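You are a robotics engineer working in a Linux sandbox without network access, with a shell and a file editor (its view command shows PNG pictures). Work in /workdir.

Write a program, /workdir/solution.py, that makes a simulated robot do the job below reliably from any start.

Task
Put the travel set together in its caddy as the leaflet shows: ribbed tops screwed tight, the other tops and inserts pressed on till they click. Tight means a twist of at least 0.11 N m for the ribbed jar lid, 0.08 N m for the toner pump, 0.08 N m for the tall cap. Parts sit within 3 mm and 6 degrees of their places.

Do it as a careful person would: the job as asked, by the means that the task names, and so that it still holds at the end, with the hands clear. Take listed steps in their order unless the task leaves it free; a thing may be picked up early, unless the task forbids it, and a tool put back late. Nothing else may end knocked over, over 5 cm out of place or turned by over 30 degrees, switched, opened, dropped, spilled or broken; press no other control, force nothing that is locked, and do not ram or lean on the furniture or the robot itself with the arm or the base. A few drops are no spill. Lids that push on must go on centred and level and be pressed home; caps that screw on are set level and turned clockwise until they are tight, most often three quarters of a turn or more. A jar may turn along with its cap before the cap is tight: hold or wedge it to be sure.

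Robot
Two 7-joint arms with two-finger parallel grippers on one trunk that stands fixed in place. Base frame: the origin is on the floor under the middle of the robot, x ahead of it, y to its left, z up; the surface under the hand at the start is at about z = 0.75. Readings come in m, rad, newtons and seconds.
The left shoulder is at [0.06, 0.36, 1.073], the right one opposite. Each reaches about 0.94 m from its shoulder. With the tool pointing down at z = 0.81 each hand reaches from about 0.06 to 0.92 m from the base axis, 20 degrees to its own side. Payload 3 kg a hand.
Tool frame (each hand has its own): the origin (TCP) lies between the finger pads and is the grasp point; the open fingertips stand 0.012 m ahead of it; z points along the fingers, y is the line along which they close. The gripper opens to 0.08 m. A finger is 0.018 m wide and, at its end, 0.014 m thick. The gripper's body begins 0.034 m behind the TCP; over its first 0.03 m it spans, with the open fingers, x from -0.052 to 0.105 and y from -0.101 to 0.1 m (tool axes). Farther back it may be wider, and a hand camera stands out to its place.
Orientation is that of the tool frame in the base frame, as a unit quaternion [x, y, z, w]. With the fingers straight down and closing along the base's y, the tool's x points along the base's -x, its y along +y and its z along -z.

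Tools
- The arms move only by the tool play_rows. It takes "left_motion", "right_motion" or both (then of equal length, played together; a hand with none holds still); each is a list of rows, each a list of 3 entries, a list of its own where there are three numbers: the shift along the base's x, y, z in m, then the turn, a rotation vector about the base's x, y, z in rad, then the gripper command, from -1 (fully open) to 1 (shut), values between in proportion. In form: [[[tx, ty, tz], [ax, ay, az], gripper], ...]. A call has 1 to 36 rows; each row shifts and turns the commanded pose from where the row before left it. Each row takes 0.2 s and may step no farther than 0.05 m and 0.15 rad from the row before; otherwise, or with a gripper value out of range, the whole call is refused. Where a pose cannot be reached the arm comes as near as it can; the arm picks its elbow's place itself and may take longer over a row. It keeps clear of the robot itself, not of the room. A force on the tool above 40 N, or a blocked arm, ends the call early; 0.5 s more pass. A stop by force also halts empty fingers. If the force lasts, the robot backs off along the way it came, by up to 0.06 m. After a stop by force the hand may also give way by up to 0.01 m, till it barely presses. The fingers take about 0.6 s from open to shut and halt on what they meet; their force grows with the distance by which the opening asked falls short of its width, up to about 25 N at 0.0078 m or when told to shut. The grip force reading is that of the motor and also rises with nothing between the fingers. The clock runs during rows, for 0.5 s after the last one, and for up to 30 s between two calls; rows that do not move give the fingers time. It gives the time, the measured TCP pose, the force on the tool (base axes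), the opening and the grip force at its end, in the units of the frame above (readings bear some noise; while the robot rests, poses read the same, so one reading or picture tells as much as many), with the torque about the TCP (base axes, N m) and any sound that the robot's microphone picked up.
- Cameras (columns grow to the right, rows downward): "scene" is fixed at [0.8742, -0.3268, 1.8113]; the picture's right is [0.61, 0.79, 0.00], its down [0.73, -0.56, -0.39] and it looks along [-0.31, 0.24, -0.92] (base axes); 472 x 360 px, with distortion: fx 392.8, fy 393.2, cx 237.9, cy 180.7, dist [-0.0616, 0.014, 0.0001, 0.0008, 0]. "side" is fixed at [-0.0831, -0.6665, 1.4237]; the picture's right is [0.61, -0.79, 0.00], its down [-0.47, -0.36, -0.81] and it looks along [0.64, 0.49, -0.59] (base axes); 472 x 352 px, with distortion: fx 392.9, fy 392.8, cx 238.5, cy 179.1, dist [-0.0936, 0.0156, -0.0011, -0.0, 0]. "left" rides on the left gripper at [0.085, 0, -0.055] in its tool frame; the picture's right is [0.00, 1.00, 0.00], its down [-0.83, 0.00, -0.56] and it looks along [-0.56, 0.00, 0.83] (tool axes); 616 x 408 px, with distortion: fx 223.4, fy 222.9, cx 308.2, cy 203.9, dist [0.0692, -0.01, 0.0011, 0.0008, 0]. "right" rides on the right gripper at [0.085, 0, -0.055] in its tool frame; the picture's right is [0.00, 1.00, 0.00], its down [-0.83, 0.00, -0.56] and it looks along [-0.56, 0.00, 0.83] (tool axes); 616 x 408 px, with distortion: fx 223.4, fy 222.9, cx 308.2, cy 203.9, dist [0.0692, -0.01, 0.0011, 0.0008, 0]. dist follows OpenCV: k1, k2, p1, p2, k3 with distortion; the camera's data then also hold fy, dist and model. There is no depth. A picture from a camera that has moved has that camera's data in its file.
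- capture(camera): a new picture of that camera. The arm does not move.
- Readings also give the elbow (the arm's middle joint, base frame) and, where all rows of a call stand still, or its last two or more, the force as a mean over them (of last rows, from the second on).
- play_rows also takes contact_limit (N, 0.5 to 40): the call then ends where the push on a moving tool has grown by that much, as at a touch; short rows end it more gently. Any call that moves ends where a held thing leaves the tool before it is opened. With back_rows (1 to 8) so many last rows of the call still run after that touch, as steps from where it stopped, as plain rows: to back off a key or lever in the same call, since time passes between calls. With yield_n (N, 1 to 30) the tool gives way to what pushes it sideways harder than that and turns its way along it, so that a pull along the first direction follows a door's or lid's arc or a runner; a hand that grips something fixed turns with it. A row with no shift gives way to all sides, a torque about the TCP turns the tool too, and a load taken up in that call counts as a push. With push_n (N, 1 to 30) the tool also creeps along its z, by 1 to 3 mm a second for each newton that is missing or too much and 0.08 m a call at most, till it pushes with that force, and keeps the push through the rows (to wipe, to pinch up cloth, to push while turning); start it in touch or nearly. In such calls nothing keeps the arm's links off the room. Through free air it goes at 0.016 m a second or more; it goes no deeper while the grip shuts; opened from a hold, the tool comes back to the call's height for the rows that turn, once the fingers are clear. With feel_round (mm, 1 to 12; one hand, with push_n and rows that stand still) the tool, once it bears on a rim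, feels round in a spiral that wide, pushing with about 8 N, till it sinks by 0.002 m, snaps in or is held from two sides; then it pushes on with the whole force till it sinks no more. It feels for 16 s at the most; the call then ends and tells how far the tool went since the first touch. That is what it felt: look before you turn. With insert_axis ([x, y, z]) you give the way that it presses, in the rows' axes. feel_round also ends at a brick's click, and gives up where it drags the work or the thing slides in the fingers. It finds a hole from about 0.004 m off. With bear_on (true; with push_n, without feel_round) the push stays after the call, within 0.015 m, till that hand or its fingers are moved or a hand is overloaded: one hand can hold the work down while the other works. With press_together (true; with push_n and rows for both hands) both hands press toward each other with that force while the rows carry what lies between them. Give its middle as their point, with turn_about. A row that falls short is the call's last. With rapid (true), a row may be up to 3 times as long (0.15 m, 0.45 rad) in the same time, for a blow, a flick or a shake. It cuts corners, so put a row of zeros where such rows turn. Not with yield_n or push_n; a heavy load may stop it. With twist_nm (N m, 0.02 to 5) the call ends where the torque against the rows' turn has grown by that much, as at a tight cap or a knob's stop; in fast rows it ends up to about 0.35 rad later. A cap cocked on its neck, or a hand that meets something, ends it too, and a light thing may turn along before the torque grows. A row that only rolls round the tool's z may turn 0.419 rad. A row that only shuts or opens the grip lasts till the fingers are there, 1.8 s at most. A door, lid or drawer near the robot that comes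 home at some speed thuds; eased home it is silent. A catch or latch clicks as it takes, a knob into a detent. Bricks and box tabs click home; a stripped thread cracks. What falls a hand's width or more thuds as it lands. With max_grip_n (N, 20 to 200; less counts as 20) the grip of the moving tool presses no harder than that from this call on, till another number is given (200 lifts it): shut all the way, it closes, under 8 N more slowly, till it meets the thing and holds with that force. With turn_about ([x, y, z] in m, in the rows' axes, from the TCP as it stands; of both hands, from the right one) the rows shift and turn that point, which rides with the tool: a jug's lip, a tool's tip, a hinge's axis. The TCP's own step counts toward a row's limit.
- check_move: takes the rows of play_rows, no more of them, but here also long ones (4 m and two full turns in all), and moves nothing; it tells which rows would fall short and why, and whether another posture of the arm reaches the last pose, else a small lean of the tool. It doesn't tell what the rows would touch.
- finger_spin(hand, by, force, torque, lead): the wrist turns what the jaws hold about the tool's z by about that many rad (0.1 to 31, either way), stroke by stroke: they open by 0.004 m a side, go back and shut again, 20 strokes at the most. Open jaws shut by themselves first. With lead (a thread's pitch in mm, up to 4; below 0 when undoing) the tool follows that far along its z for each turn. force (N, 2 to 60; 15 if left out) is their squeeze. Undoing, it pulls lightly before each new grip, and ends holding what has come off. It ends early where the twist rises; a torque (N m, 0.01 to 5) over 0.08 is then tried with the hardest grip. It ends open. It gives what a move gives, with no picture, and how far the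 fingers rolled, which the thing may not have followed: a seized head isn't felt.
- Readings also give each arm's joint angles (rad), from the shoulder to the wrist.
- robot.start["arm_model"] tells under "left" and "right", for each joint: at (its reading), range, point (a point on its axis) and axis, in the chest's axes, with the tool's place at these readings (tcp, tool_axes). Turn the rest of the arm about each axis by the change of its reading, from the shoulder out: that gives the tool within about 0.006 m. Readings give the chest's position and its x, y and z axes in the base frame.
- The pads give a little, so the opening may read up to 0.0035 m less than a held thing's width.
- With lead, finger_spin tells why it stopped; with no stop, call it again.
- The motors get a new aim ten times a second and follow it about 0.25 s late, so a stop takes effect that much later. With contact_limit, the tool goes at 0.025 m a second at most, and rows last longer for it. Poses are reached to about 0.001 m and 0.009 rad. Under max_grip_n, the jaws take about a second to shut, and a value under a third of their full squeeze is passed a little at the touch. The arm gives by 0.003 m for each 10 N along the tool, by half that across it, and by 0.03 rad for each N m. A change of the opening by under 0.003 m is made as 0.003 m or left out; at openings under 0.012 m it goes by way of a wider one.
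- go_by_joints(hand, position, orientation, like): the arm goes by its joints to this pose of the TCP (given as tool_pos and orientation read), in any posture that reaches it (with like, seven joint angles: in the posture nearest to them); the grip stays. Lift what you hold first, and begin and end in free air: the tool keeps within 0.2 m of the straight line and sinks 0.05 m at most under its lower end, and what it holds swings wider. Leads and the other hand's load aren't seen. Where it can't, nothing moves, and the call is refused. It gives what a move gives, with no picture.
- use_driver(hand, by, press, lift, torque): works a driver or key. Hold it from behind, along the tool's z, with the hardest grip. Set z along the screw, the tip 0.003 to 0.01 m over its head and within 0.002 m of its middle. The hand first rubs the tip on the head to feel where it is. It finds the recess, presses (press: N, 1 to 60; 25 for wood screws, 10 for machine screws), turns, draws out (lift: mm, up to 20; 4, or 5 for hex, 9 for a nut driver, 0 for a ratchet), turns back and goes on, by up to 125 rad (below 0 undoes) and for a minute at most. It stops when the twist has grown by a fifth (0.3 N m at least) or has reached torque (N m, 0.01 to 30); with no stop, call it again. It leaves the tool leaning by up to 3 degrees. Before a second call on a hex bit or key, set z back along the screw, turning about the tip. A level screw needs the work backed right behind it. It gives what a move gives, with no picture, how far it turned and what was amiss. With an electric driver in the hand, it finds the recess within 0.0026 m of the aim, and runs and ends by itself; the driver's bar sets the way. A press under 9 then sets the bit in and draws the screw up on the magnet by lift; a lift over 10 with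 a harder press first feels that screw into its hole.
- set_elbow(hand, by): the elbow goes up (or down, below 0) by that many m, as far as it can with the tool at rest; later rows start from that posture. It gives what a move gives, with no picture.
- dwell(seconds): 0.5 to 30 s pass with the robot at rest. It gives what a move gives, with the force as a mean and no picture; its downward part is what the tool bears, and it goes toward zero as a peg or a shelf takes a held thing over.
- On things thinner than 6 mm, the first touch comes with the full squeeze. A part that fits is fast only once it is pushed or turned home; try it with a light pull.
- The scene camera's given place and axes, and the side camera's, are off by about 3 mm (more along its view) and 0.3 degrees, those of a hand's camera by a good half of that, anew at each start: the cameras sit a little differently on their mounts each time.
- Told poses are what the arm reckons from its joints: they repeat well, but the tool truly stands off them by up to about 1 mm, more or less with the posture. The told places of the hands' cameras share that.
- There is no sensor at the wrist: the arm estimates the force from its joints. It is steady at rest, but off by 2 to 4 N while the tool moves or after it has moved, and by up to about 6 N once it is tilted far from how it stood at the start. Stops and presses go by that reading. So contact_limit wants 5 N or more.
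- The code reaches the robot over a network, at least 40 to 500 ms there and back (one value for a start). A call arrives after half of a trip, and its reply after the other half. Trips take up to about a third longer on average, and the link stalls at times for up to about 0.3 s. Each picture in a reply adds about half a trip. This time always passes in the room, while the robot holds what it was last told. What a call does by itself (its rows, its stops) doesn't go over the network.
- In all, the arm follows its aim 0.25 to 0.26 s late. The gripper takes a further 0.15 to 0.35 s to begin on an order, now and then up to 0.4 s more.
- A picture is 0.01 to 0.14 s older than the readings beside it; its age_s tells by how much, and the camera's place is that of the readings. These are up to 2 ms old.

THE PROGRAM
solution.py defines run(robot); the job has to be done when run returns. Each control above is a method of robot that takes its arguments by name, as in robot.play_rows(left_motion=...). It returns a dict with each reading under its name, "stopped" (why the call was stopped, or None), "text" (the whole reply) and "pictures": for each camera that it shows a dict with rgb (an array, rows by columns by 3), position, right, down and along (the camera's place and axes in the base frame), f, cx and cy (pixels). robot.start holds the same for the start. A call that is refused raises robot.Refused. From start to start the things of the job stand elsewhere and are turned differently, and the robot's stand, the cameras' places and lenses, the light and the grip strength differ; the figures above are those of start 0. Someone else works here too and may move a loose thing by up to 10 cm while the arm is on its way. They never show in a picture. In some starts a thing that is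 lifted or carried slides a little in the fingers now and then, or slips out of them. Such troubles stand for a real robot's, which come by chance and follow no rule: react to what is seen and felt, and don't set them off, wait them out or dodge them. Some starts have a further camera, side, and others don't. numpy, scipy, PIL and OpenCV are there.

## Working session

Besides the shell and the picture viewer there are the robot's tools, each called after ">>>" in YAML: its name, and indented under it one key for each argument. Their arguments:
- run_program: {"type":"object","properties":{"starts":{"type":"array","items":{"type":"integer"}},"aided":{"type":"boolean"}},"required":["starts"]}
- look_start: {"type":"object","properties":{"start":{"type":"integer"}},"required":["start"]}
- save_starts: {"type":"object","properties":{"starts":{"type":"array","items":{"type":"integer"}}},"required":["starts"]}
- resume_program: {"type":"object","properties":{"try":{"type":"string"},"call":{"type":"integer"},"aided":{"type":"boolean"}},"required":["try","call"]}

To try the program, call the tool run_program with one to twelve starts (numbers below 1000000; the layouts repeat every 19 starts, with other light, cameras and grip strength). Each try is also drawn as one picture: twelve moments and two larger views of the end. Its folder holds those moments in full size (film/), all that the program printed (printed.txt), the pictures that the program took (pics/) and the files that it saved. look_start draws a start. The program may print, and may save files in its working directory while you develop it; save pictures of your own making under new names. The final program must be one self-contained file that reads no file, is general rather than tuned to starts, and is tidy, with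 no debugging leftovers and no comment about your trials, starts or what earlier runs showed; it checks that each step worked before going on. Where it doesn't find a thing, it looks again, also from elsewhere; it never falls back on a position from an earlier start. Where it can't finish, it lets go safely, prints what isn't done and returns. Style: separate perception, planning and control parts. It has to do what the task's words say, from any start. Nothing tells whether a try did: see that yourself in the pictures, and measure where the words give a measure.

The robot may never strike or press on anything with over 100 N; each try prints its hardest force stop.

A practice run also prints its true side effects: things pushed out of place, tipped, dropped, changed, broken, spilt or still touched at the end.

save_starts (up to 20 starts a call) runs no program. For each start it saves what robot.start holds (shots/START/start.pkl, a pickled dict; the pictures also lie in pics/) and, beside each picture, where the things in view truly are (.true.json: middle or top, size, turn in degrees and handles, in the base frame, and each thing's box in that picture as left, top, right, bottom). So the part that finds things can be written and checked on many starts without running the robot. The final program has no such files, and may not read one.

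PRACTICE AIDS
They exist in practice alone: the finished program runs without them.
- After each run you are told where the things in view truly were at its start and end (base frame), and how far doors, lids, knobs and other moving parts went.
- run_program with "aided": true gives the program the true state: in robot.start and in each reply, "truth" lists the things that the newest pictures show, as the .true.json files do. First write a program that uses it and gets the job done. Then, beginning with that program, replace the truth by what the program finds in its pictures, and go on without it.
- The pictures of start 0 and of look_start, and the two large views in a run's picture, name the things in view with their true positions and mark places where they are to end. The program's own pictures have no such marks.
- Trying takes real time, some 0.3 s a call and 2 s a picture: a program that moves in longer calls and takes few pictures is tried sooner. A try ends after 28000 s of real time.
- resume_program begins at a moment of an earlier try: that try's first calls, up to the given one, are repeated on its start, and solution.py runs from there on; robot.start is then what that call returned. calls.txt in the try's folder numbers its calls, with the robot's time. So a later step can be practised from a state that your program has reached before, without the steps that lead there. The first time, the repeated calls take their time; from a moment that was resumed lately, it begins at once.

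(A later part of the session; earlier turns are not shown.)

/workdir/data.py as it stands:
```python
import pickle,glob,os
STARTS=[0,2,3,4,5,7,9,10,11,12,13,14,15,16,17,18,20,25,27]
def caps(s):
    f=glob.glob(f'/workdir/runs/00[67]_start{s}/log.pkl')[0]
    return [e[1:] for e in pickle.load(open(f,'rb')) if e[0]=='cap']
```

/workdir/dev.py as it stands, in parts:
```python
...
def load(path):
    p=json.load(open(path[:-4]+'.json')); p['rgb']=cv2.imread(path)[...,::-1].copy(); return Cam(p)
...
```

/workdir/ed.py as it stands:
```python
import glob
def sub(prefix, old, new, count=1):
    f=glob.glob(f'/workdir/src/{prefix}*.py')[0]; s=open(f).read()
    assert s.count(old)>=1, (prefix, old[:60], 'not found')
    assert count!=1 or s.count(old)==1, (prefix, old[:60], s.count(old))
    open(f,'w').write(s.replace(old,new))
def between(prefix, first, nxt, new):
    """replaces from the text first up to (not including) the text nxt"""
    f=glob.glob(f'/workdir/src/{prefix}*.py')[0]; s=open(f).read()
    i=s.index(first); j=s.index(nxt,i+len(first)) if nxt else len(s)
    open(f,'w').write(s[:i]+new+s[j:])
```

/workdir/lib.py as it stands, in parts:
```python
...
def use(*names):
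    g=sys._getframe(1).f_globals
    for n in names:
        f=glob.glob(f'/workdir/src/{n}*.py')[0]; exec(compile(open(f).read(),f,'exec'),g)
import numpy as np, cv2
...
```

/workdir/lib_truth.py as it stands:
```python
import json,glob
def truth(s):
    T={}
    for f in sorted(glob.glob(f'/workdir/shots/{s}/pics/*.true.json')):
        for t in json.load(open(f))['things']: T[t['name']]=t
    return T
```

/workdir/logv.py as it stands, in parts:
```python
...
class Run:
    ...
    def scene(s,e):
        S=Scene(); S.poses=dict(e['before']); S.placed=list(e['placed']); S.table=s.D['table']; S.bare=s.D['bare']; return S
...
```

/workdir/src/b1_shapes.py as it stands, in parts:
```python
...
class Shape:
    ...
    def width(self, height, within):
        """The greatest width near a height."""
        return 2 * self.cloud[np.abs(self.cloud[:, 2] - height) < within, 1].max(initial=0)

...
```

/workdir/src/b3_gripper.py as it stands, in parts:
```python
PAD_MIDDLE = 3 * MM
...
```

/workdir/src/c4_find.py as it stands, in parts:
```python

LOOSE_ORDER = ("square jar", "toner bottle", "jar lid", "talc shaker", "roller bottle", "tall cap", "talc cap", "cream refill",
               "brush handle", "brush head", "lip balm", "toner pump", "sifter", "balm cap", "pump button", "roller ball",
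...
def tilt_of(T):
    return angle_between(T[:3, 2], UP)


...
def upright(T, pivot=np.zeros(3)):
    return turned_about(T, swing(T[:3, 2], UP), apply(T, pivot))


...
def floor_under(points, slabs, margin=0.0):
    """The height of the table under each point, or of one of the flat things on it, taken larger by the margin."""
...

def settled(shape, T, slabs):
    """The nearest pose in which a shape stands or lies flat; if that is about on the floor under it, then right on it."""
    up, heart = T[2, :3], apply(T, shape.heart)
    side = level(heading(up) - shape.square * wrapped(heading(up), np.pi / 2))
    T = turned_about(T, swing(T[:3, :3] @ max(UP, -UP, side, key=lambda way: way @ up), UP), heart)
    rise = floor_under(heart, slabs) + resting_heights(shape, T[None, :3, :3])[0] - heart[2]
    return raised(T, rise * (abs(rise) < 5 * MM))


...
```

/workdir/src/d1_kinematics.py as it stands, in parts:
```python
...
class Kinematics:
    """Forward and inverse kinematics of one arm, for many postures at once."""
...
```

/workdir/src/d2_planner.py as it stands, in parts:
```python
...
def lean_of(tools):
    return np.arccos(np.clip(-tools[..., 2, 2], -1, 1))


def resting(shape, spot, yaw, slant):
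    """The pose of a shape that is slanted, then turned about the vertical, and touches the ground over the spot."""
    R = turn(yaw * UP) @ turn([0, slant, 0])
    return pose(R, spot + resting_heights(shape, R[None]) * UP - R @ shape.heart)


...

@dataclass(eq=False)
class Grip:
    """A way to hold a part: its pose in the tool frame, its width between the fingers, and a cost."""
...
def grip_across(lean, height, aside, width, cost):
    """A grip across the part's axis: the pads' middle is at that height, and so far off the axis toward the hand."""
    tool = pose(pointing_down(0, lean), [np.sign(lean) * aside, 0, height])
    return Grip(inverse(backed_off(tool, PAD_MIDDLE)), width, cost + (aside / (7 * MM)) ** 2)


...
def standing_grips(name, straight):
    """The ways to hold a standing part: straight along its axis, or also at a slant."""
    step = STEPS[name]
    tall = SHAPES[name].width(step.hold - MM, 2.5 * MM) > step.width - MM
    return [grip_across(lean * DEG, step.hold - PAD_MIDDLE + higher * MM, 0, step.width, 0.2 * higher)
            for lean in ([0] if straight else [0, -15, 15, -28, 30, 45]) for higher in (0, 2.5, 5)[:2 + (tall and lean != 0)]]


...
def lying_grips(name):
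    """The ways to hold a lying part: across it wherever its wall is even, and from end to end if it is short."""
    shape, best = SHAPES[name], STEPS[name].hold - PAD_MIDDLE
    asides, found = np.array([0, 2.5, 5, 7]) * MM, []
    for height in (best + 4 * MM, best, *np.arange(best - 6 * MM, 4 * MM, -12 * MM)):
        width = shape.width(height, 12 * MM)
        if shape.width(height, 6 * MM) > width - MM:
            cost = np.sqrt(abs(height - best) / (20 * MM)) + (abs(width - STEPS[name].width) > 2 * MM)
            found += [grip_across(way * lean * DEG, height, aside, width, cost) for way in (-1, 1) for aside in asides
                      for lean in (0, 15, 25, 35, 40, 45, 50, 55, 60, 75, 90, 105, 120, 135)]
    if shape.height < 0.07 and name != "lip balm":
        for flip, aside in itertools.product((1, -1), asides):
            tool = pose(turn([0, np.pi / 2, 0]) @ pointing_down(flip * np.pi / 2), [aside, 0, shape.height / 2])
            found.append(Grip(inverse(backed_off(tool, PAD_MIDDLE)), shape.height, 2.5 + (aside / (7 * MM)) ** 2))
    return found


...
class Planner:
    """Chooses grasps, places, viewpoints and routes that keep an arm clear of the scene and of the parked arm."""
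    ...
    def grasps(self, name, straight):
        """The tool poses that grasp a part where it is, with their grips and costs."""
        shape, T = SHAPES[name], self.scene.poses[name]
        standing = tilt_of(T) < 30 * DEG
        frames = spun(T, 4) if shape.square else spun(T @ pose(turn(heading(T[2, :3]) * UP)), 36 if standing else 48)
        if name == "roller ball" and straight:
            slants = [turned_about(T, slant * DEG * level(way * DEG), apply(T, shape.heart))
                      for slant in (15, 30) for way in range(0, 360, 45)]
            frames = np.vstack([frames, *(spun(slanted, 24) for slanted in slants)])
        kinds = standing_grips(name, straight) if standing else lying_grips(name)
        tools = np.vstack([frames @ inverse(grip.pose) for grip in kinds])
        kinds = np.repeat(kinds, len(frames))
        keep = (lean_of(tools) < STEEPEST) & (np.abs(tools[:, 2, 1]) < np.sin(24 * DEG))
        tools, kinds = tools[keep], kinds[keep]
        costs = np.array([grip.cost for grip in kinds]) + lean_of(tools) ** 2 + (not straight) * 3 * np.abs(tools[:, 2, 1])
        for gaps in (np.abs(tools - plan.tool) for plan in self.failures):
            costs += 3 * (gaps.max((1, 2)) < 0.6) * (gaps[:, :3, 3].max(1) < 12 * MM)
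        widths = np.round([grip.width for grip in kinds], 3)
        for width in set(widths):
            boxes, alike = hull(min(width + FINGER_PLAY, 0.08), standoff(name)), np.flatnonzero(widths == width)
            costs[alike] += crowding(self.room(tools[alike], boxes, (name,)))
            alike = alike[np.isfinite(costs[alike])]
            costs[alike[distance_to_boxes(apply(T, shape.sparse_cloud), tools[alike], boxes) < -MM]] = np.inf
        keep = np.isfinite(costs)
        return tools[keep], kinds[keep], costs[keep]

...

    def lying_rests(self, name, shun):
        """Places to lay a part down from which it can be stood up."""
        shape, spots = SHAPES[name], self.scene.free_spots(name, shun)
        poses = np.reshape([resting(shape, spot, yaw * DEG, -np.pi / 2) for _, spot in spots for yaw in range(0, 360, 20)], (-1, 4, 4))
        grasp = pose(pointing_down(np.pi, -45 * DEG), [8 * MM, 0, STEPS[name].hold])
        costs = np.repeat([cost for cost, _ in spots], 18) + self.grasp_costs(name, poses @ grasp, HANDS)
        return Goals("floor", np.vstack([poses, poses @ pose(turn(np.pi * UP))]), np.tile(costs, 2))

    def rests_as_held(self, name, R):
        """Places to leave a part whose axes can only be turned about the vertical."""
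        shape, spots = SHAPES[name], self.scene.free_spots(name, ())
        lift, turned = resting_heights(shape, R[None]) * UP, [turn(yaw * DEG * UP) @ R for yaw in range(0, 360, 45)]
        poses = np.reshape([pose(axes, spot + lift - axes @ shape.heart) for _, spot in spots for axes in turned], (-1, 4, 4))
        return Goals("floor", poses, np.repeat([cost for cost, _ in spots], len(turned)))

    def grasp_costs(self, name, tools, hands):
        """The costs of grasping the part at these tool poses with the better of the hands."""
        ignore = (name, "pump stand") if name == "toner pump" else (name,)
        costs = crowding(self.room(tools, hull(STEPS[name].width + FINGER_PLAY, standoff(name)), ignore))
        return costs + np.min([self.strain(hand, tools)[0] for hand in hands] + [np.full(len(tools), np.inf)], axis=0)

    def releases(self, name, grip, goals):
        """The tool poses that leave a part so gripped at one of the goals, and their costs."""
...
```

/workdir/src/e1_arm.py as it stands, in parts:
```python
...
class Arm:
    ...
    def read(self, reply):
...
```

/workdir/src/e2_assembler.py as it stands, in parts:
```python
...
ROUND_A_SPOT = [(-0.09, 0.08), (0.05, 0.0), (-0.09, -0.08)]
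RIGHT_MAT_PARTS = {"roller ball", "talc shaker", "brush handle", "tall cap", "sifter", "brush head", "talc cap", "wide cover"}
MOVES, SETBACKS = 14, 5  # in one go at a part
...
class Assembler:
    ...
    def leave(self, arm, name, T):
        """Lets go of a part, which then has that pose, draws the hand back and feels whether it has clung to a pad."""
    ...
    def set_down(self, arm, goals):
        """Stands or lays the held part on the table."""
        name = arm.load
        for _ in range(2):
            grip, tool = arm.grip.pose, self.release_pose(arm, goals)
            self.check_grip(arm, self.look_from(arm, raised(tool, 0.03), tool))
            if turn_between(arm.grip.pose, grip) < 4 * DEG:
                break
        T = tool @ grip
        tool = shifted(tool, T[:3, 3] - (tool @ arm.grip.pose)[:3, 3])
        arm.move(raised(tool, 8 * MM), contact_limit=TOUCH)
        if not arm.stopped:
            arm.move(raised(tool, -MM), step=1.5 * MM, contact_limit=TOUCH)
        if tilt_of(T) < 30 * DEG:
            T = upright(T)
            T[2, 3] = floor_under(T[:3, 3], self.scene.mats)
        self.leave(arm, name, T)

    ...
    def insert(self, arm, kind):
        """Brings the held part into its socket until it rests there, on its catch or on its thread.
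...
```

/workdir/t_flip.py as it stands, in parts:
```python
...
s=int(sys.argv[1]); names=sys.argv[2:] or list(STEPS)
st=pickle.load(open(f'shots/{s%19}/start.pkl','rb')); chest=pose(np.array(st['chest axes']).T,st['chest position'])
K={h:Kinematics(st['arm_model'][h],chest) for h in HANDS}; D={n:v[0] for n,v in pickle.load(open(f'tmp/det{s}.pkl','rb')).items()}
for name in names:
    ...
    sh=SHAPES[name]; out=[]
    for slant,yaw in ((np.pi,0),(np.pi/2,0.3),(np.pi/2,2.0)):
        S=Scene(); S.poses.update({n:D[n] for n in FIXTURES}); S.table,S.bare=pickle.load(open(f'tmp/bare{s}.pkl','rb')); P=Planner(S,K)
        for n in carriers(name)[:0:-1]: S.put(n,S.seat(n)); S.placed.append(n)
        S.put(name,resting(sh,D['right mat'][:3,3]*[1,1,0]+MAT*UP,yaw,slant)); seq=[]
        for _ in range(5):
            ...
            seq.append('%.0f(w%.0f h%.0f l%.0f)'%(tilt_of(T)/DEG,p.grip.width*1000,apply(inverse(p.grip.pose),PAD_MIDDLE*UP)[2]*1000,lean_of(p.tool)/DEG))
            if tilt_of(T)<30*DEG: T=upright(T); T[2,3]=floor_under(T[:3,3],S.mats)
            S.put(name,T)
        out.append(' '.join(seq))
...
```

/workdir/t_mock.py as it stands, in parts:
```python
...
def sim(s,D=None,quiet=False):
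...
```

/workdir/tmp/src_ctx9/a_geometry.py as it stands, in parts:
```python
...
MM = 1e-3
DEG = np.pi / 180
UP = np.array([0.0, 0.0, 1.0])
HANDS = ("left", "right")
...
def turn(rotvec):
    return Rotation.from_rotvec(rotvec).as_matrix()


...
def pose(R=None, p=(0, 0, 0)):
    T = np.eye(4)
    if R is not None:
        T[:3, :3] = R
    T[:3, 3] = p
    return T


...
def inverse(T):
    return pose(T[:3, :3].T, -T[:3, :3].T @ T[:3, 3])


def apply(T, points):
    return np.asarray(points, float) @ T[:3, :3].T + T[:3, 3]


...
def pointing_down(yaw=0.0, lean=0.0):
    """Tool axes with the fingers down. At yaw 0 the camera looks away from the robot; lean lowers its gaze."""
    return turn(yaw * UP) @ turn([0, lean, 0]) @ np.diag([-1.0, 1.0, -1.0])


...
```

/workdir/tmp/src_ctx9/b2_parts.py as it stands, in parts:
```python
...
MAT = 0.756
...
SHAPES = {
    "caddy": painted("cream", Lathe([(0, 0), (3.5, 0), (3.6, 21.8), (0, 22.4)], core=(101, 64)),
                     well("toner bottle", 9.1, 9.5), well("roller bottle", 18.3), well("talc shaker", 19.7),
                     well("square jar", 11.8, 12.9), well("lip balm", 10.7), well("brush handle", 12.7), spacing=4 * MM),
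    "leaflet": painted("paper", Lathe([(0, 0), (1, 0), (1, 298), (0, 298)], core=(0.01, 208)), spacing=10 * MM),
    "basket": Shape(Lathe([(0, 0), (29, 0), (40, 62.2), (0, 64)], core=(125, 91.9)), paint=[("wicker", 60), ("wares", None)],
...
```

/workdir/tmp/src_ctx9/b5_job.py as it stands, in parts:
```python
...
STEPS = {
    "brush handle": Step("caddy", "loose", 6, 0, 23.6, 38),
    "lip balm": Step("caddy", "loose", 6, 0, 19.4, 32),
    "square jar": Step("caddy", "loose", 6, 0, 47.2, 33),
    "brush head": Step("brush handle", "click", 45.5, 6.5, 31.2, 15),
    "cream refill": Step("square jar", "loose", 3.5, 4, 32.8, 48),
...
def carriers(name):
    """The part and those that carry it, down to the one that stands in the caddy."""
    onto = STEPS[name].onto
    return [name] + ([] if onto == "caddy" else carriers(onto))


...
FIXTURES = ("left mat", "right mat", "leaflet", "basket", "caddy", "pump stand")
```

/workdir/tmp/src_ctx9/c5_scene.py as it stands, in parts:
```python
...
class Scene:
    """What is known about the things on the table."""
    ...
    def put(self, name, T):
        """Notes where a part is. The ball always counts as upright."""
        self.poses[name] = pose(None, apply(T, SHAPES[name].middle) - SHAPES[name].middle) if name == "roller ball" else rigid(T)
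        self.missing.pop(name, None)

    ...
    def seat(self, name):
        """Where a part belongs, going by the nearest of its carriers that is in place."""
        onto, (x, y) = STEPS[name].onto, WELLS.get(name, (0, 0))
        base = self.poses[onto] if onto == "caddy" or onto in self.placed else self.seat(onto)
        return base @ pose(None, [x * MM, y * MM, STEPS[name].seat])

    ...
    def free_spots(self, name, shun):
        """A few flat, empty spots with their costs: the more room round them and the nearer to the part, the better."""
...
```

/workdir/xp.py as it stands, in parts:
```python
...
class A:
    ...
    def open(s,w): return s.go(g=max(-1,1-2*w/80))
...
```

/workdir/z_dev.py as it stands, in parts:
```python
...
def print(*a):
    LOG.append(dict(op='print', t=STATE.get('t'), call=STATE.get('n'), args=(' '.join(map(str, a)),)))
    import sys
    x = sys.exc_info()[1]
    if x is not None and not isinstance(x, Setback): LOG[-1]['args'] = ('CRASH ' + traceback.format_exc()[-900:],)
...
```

```bash
cd /workdir && cat > tmp/dbg.py <<'E'
import sys; sys.path.insert(0,'/workdir')
from lib import *
use('a_','b1','b2','b3','b4','b5','c1','c2','c3','c4','c5','c6','d1','d2')
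s=0
st=pickle.load(open(f'shots/{s%19}/start.pkl','rb')); chest=pose(np.array(st['chest axes']).T,st['chest position'])
K={h:Kinematics(st['arm_model'][h],chest) for h in HANDS}; D={n:v[0] for n,v in pickle.load(open(f'tmp/det{s}.pkl','rb')).items()}
for name in ('square jar','lip balm','tall cap','jar lid','cream refill'):
    sh=SHAPES[name]
    S=Scene(); S.poses.update({n:D[n] for n in FIXTURES}); S.table,S.bare=pickle.load(open(f'tmp/bare{s}.pkl','rb')); P=Planner(S,K)
    for n in carriers(name)[:0:-1]: S.put(n,S.seat(n)); S.placed.append(n)
    S.put(name,resting(sh,D['right mat'][:3,3]*[1,1,0]+MAT*UP,0,np.pi))
    tools,kinds,costs=P.grasps(name,False); G=P.lying_rests(name,())
    print(name,len(tools),np.isfinite(G.costs).sum(),len(G.costs))
    for g in list(dict.fromkeys(kinds))[:12]:
        T=inverse(g.pose); print('   ',(apply(T,PAD_MIDDLE*UP)*1000).round(),round(lean_of(T)/DEG),round(g.width*1000),len(P.releases(name,g,G)[0]))
E
python tmp/dbg.py
```

```text
square jar 32 288 432
    [-0.  0. 24.] 135 47 0
    [-2.  0. 24.] 135 47 0
    [-5.  0. 24.] 135 47 0
    [-7.  0. 24.] 135 47 0
    [-0.  0. 12.] 135 47 0
    [-2.  0. 12.] 135 47 0
    [-5.  0. 12.] 135 47 0
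    [-7.  0. 12.] 135 47 0
lip balm 768 286 432
    [-0.  0. 33.] 135 19 0
    [-3.  0. 33.] 135 19 0
    [-5.  0. 33.] 135 19 0
    [-7.  0. 33.] 135 19 0
    [-0.  0. 29.] 135 19 0
    [-2.  0. 29.] 135 19 0
    [-5.  0. 29.] 135 19 0
    [-7.  0. 29.] 135 19 0
    [ 0.  0. 23.] 135 19 0
    [-2.  0. 23.] 135 19 0
    [-5.  0. 23.] 135 19 0
    [-7.  0. 23.] 135 19 0
tall cap 384 290 432
    [-0.  0. 20.] 135 34 0
    [-3.  0. 20.] 135 34 0
    [-5.  0. 20.] 135 34 0
    [-7.  0. 20.] 135 34 0
    [-0.  0.  8.] 135 34 0
    [-2.  0.  8.] 135 34 0
    [-5.  0.  8.] 135 34 0
    [-7.  0.  8.] 135 34 0
jar lid 0 290 432
cream refill 384 298 432
    [-0.  0. 27.] 135 33 0
    [-3.  0. 27.] 135 33 0
    [-5.  0. 27.] 135 33 0
    [-7.  0. 27.] 135 33 0
    [ 0.  0. 15.] 135 33 0
    [-3.  0. 15.] 135 33 0
    [-5.  0. 15.] 135 33 0
    [-7.  0. 15.] 135 33 0
```

```bash
cd /workdir && python - <<'E'
from ed import *
sub('d2','''@dataclass
class Goals:''','''@cache
def inverted_grips(name):
    """The ways to hold a part that stands on its head, at a slant from which it can be laid down."""
    shape = SHAPES[name]
    widths = {height: shape.width(height, 12 * MM) for height in np.arange(-2, 16, 4) * MM}
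    return [grip_across(lean * DEG, height, aside * MM, width, abs(height - 8 * MM) / (10 * MM)) for height, width in widths.items()
            if shape.width(height, 8 * MM) > width - MM for lean in (-150, -135, -130, 130, 135, 150) for aside in (0, 3, 6)]


@dataclass
class Goals:''')
sub('d2','''        kinds = standing_grips(name, straight) if standing else lying_grips(name)
''','''        kinds = standing_grips(name, straight) if standing else inverted_grips(name) if tilt_of(T) > 150 * DEG else lying_grips(name)
''')
between('d2','    def lying_rests(','    def rests_as_held(','''    def lying_rests(self, name, shun):
        """Places to lay a part down from which it can be stood up. It may be let go with its foot still a little up."""
        shape, spots = SHAPES[name], self.scene.free_spots(name, shun)
        flat, slanted = (np.reshape([resting(shape, spot, yaw * DEG, -tilt * DEG) for _, spot in spots for yaw in range(0, 360, 20)], (-1, 4, 4))
                         for tilt in (90, 104))
        grasp = pose(pointing_down(np.pi, -45 * DEG), [8 * MM, 0, STEPS[name].hold])
        costs = np.repeat([cost for cost, _ in spots], 18) + self.grasp_costs(name, flat @ grasp, HANDS)
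        poses, costs = np.vstack([flat, slanted]), np.r_[costs, costs + 6]
        return Goals("floor", np.vstack([poses, poses @ pose(turn(np.pi * UP))]), np.tile(costs, 2))

''')
sub('c4','''def settled(shape, T, slabs):
    """The nearest pose in which a shape stands or lies flat; if that is about on the floor under it, then right on it."""''','''def settled(shape, T, slabs, within=5 * MM):
    """The nearest pose in which a shape stands or lies flat; if that is so near the floor under it, then right on it."""''')
sub('c4','abs(rise) < 5 * MM','abs(rise) < within')
sub('e2','''        if tilt_of(T) < 30 * DEG:
            T = upright(T)
            T[2, 3] = floor_under(T[:3, 3], self.scene.mats)
        self.leave(arm, name, T)''','''        self.leave(arm, name, settled(SHAPES[name], T, self.scene.mats, np.inf))''')
s=open('t_flip.py').read().replace("            if tilt_of(T)<30*DEG: T=upright(T); T[2,3]=floor_under(T[:3,3],S.mats)\n","            T=settled(sh,T,S.mats,np.inf)\n").replace("((np.pi,0),(np.pi/2,0.3),(np.pi/2,2.0))","((np.pi,0),)")
open('t_flip.py','w').write(s)
E
export OMP_NUM_THREADS=1 OPENBLAS_NUM_THREADS=1; timeout 500 python t_flip.py 0
```

```text
brush handle 90(w23 h2 l45) 0(w23 h35 l50)
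lip balm 90(w19 h-2 l45) 4(w19 h29 l50)
square jar 104(w47 h10 l50) 7(w47 h30 l45)
brush head 104(w32 h6 l50) 14(w32 h12 l45)
cream refill 90(w33 h-2 l45) 0(w33 h45 l50)
wide cover 104(w32 h6 l45) 14(w32 h17 l45)
balm cap 104(w20 h6 l50) 14(w20 h16 l50)
jar lid 104(w48 h6 l45) 14(w48 h16 l45)
talc shaker 90(w38 h6 l45) 0(w38 h42 l50)
roller bottle 90(w34 h6 l45) 0(w34 h42 l50)
toner bottle 90(w35 h6 l45) 0(w35 h57 l50)
sifter 104(w32 h-2 l50) 7(w32 h17 l50)
ball holder 104(w26 h2 l50) 7(w26 h19 l50)
talc cap 104(w37 h6 l45) 14(w37 h15 l45)
pump button 104(w17 h-2 l50) 14(w17 h13 l50)
tall cap 104(w34 h6 l45) 14(w34 h26 l40)
narrow cover 104(w26 h6 l50) 14(w26 h17 l45)
```

```bash
cd /workdir && cat > t_mock2.py <<'E'
from t_mock import *
for s in map(int,sys.argv[1:]):
    D={n:v[0] for n,v in pickle.load(open(f'tmp/det{s}.pkl','rb')).items()}
    for n in ('wide cover','narrow cover'):
        h=apply(D[n],SHAPES[n].heart); D[n]=resting(SHAPES[n],h*[1,1,0]+floor_under(h,[(SHAPES['mat'],D[m]) for m in ('left mat','right mat')])*UP,0,np.pi)
    sim(s,D)
E
export OMP_NUM_THREADS=1 OPENBLAS_NUM_THREADS=1
(timeout 280 python t_mock2.py 3 13 25 > tmp/o1 2>&1 & timeout 280 python t_mock2.py 27 5 12 > tmp/o2 2>&1; wait); cat tmp/o1 tmp/o2 | cut -c1-700; cat src/*.py z_dev.py > solution.py; rm -rf tmp/src_ctx10; cp -r src tmp/src_ctx10
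```

```text
3 cpu 34 t 937 pics 115 jumps 9   wide cover:r 180>90f w32 4cm | wide cover:r 90>0f w32 7cm | toner pump:r 90>0s w27 3cm | narrow cover:r 180>90f w26 12cm | narrow cover:r 90>0f w26 2cm | THE TRAVEL SET IS COMPLETE.
13 cpu 43 t 1001 pics 127 jumps 13   brush handle:r 90>90f w54 34cm | brush handle:r 90>0f w23 11cm | brush head:r 0>0f w31 15cm | wide cover:r 180>90f w32 15cm | wide cover:r 90>0f w32 7cm | toner pump:l 91>90f w27 9cm | toner pump:l 90>0s w27 12cm | narrow cover:r 180>90f w26 14cm | narrow cover:r 90>0f w26 2cm | THE TRAVEL SET IS COMPLETE.
25 cpu 73 t 992 pics 121 jumps 8   toner bottle:l 0>0f w35 23cm | tight square jar 1.7 | wide cover:r 180>90f w32 4cm | wide cover:r 90>0f w32 2cm | talc shaker:r 58>0f w38 36cm | toner pump:l 90>0s w27 5cm | narrow cover:l 180>90f w26 20cm | narrow cover:l 90>0f w26 6cm | THE TRAVEL SET IS COMPLETE.
27 cpu 45 t 1002 pics 118 jumps 14   tight square jar 1.8 | wide cover:r 180>90f w32 7cm | wide cover:r 90>0f w32 9cm | toner pump:l 88>90f w27 23cm | toner pump:r 90>0s w27 20cm | narrow cover:l 180>90f w26 5cm | narrow cover:l 90>0f w26 2cm | THE TRAVEL SET IS COMPLETE.
5 cpu 46 t 1000 pics 121 jumps 10   wide cover:r 180>90f w32 17cm | wide cover:r 90>0f w32 2cm | balm cap:l 0>0f w20 9cm | toner pump:l 87>90f w3 23cm | toner pump:l 90>0s w27 16cm | narrow cover:l 180>90f w26 3cm | narrow cover:l 90>0f w26 7cm | THE TRAVEL SET IS COMPLETE.
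12 cpu 40 t 1015 pics 124 jumps 7   wide cover:r 180>90f w32 30cm | wide cover:r 90>0f w32 2cm | tight balm cap 0.5 | roller bottle:l 68>0f w34 15cm | tight roller bottle 0.7 | toner pump:l 84>90f w27 16cm | toner pump:l 90>90f w27 5cm | toner pump:l 90>0s w27 22cm | narrow cover:l 180>90f w26 4cm | narrow cover:l 90>0f w26 17cm | THE TRAVEL SET IS COMPLETE.
```

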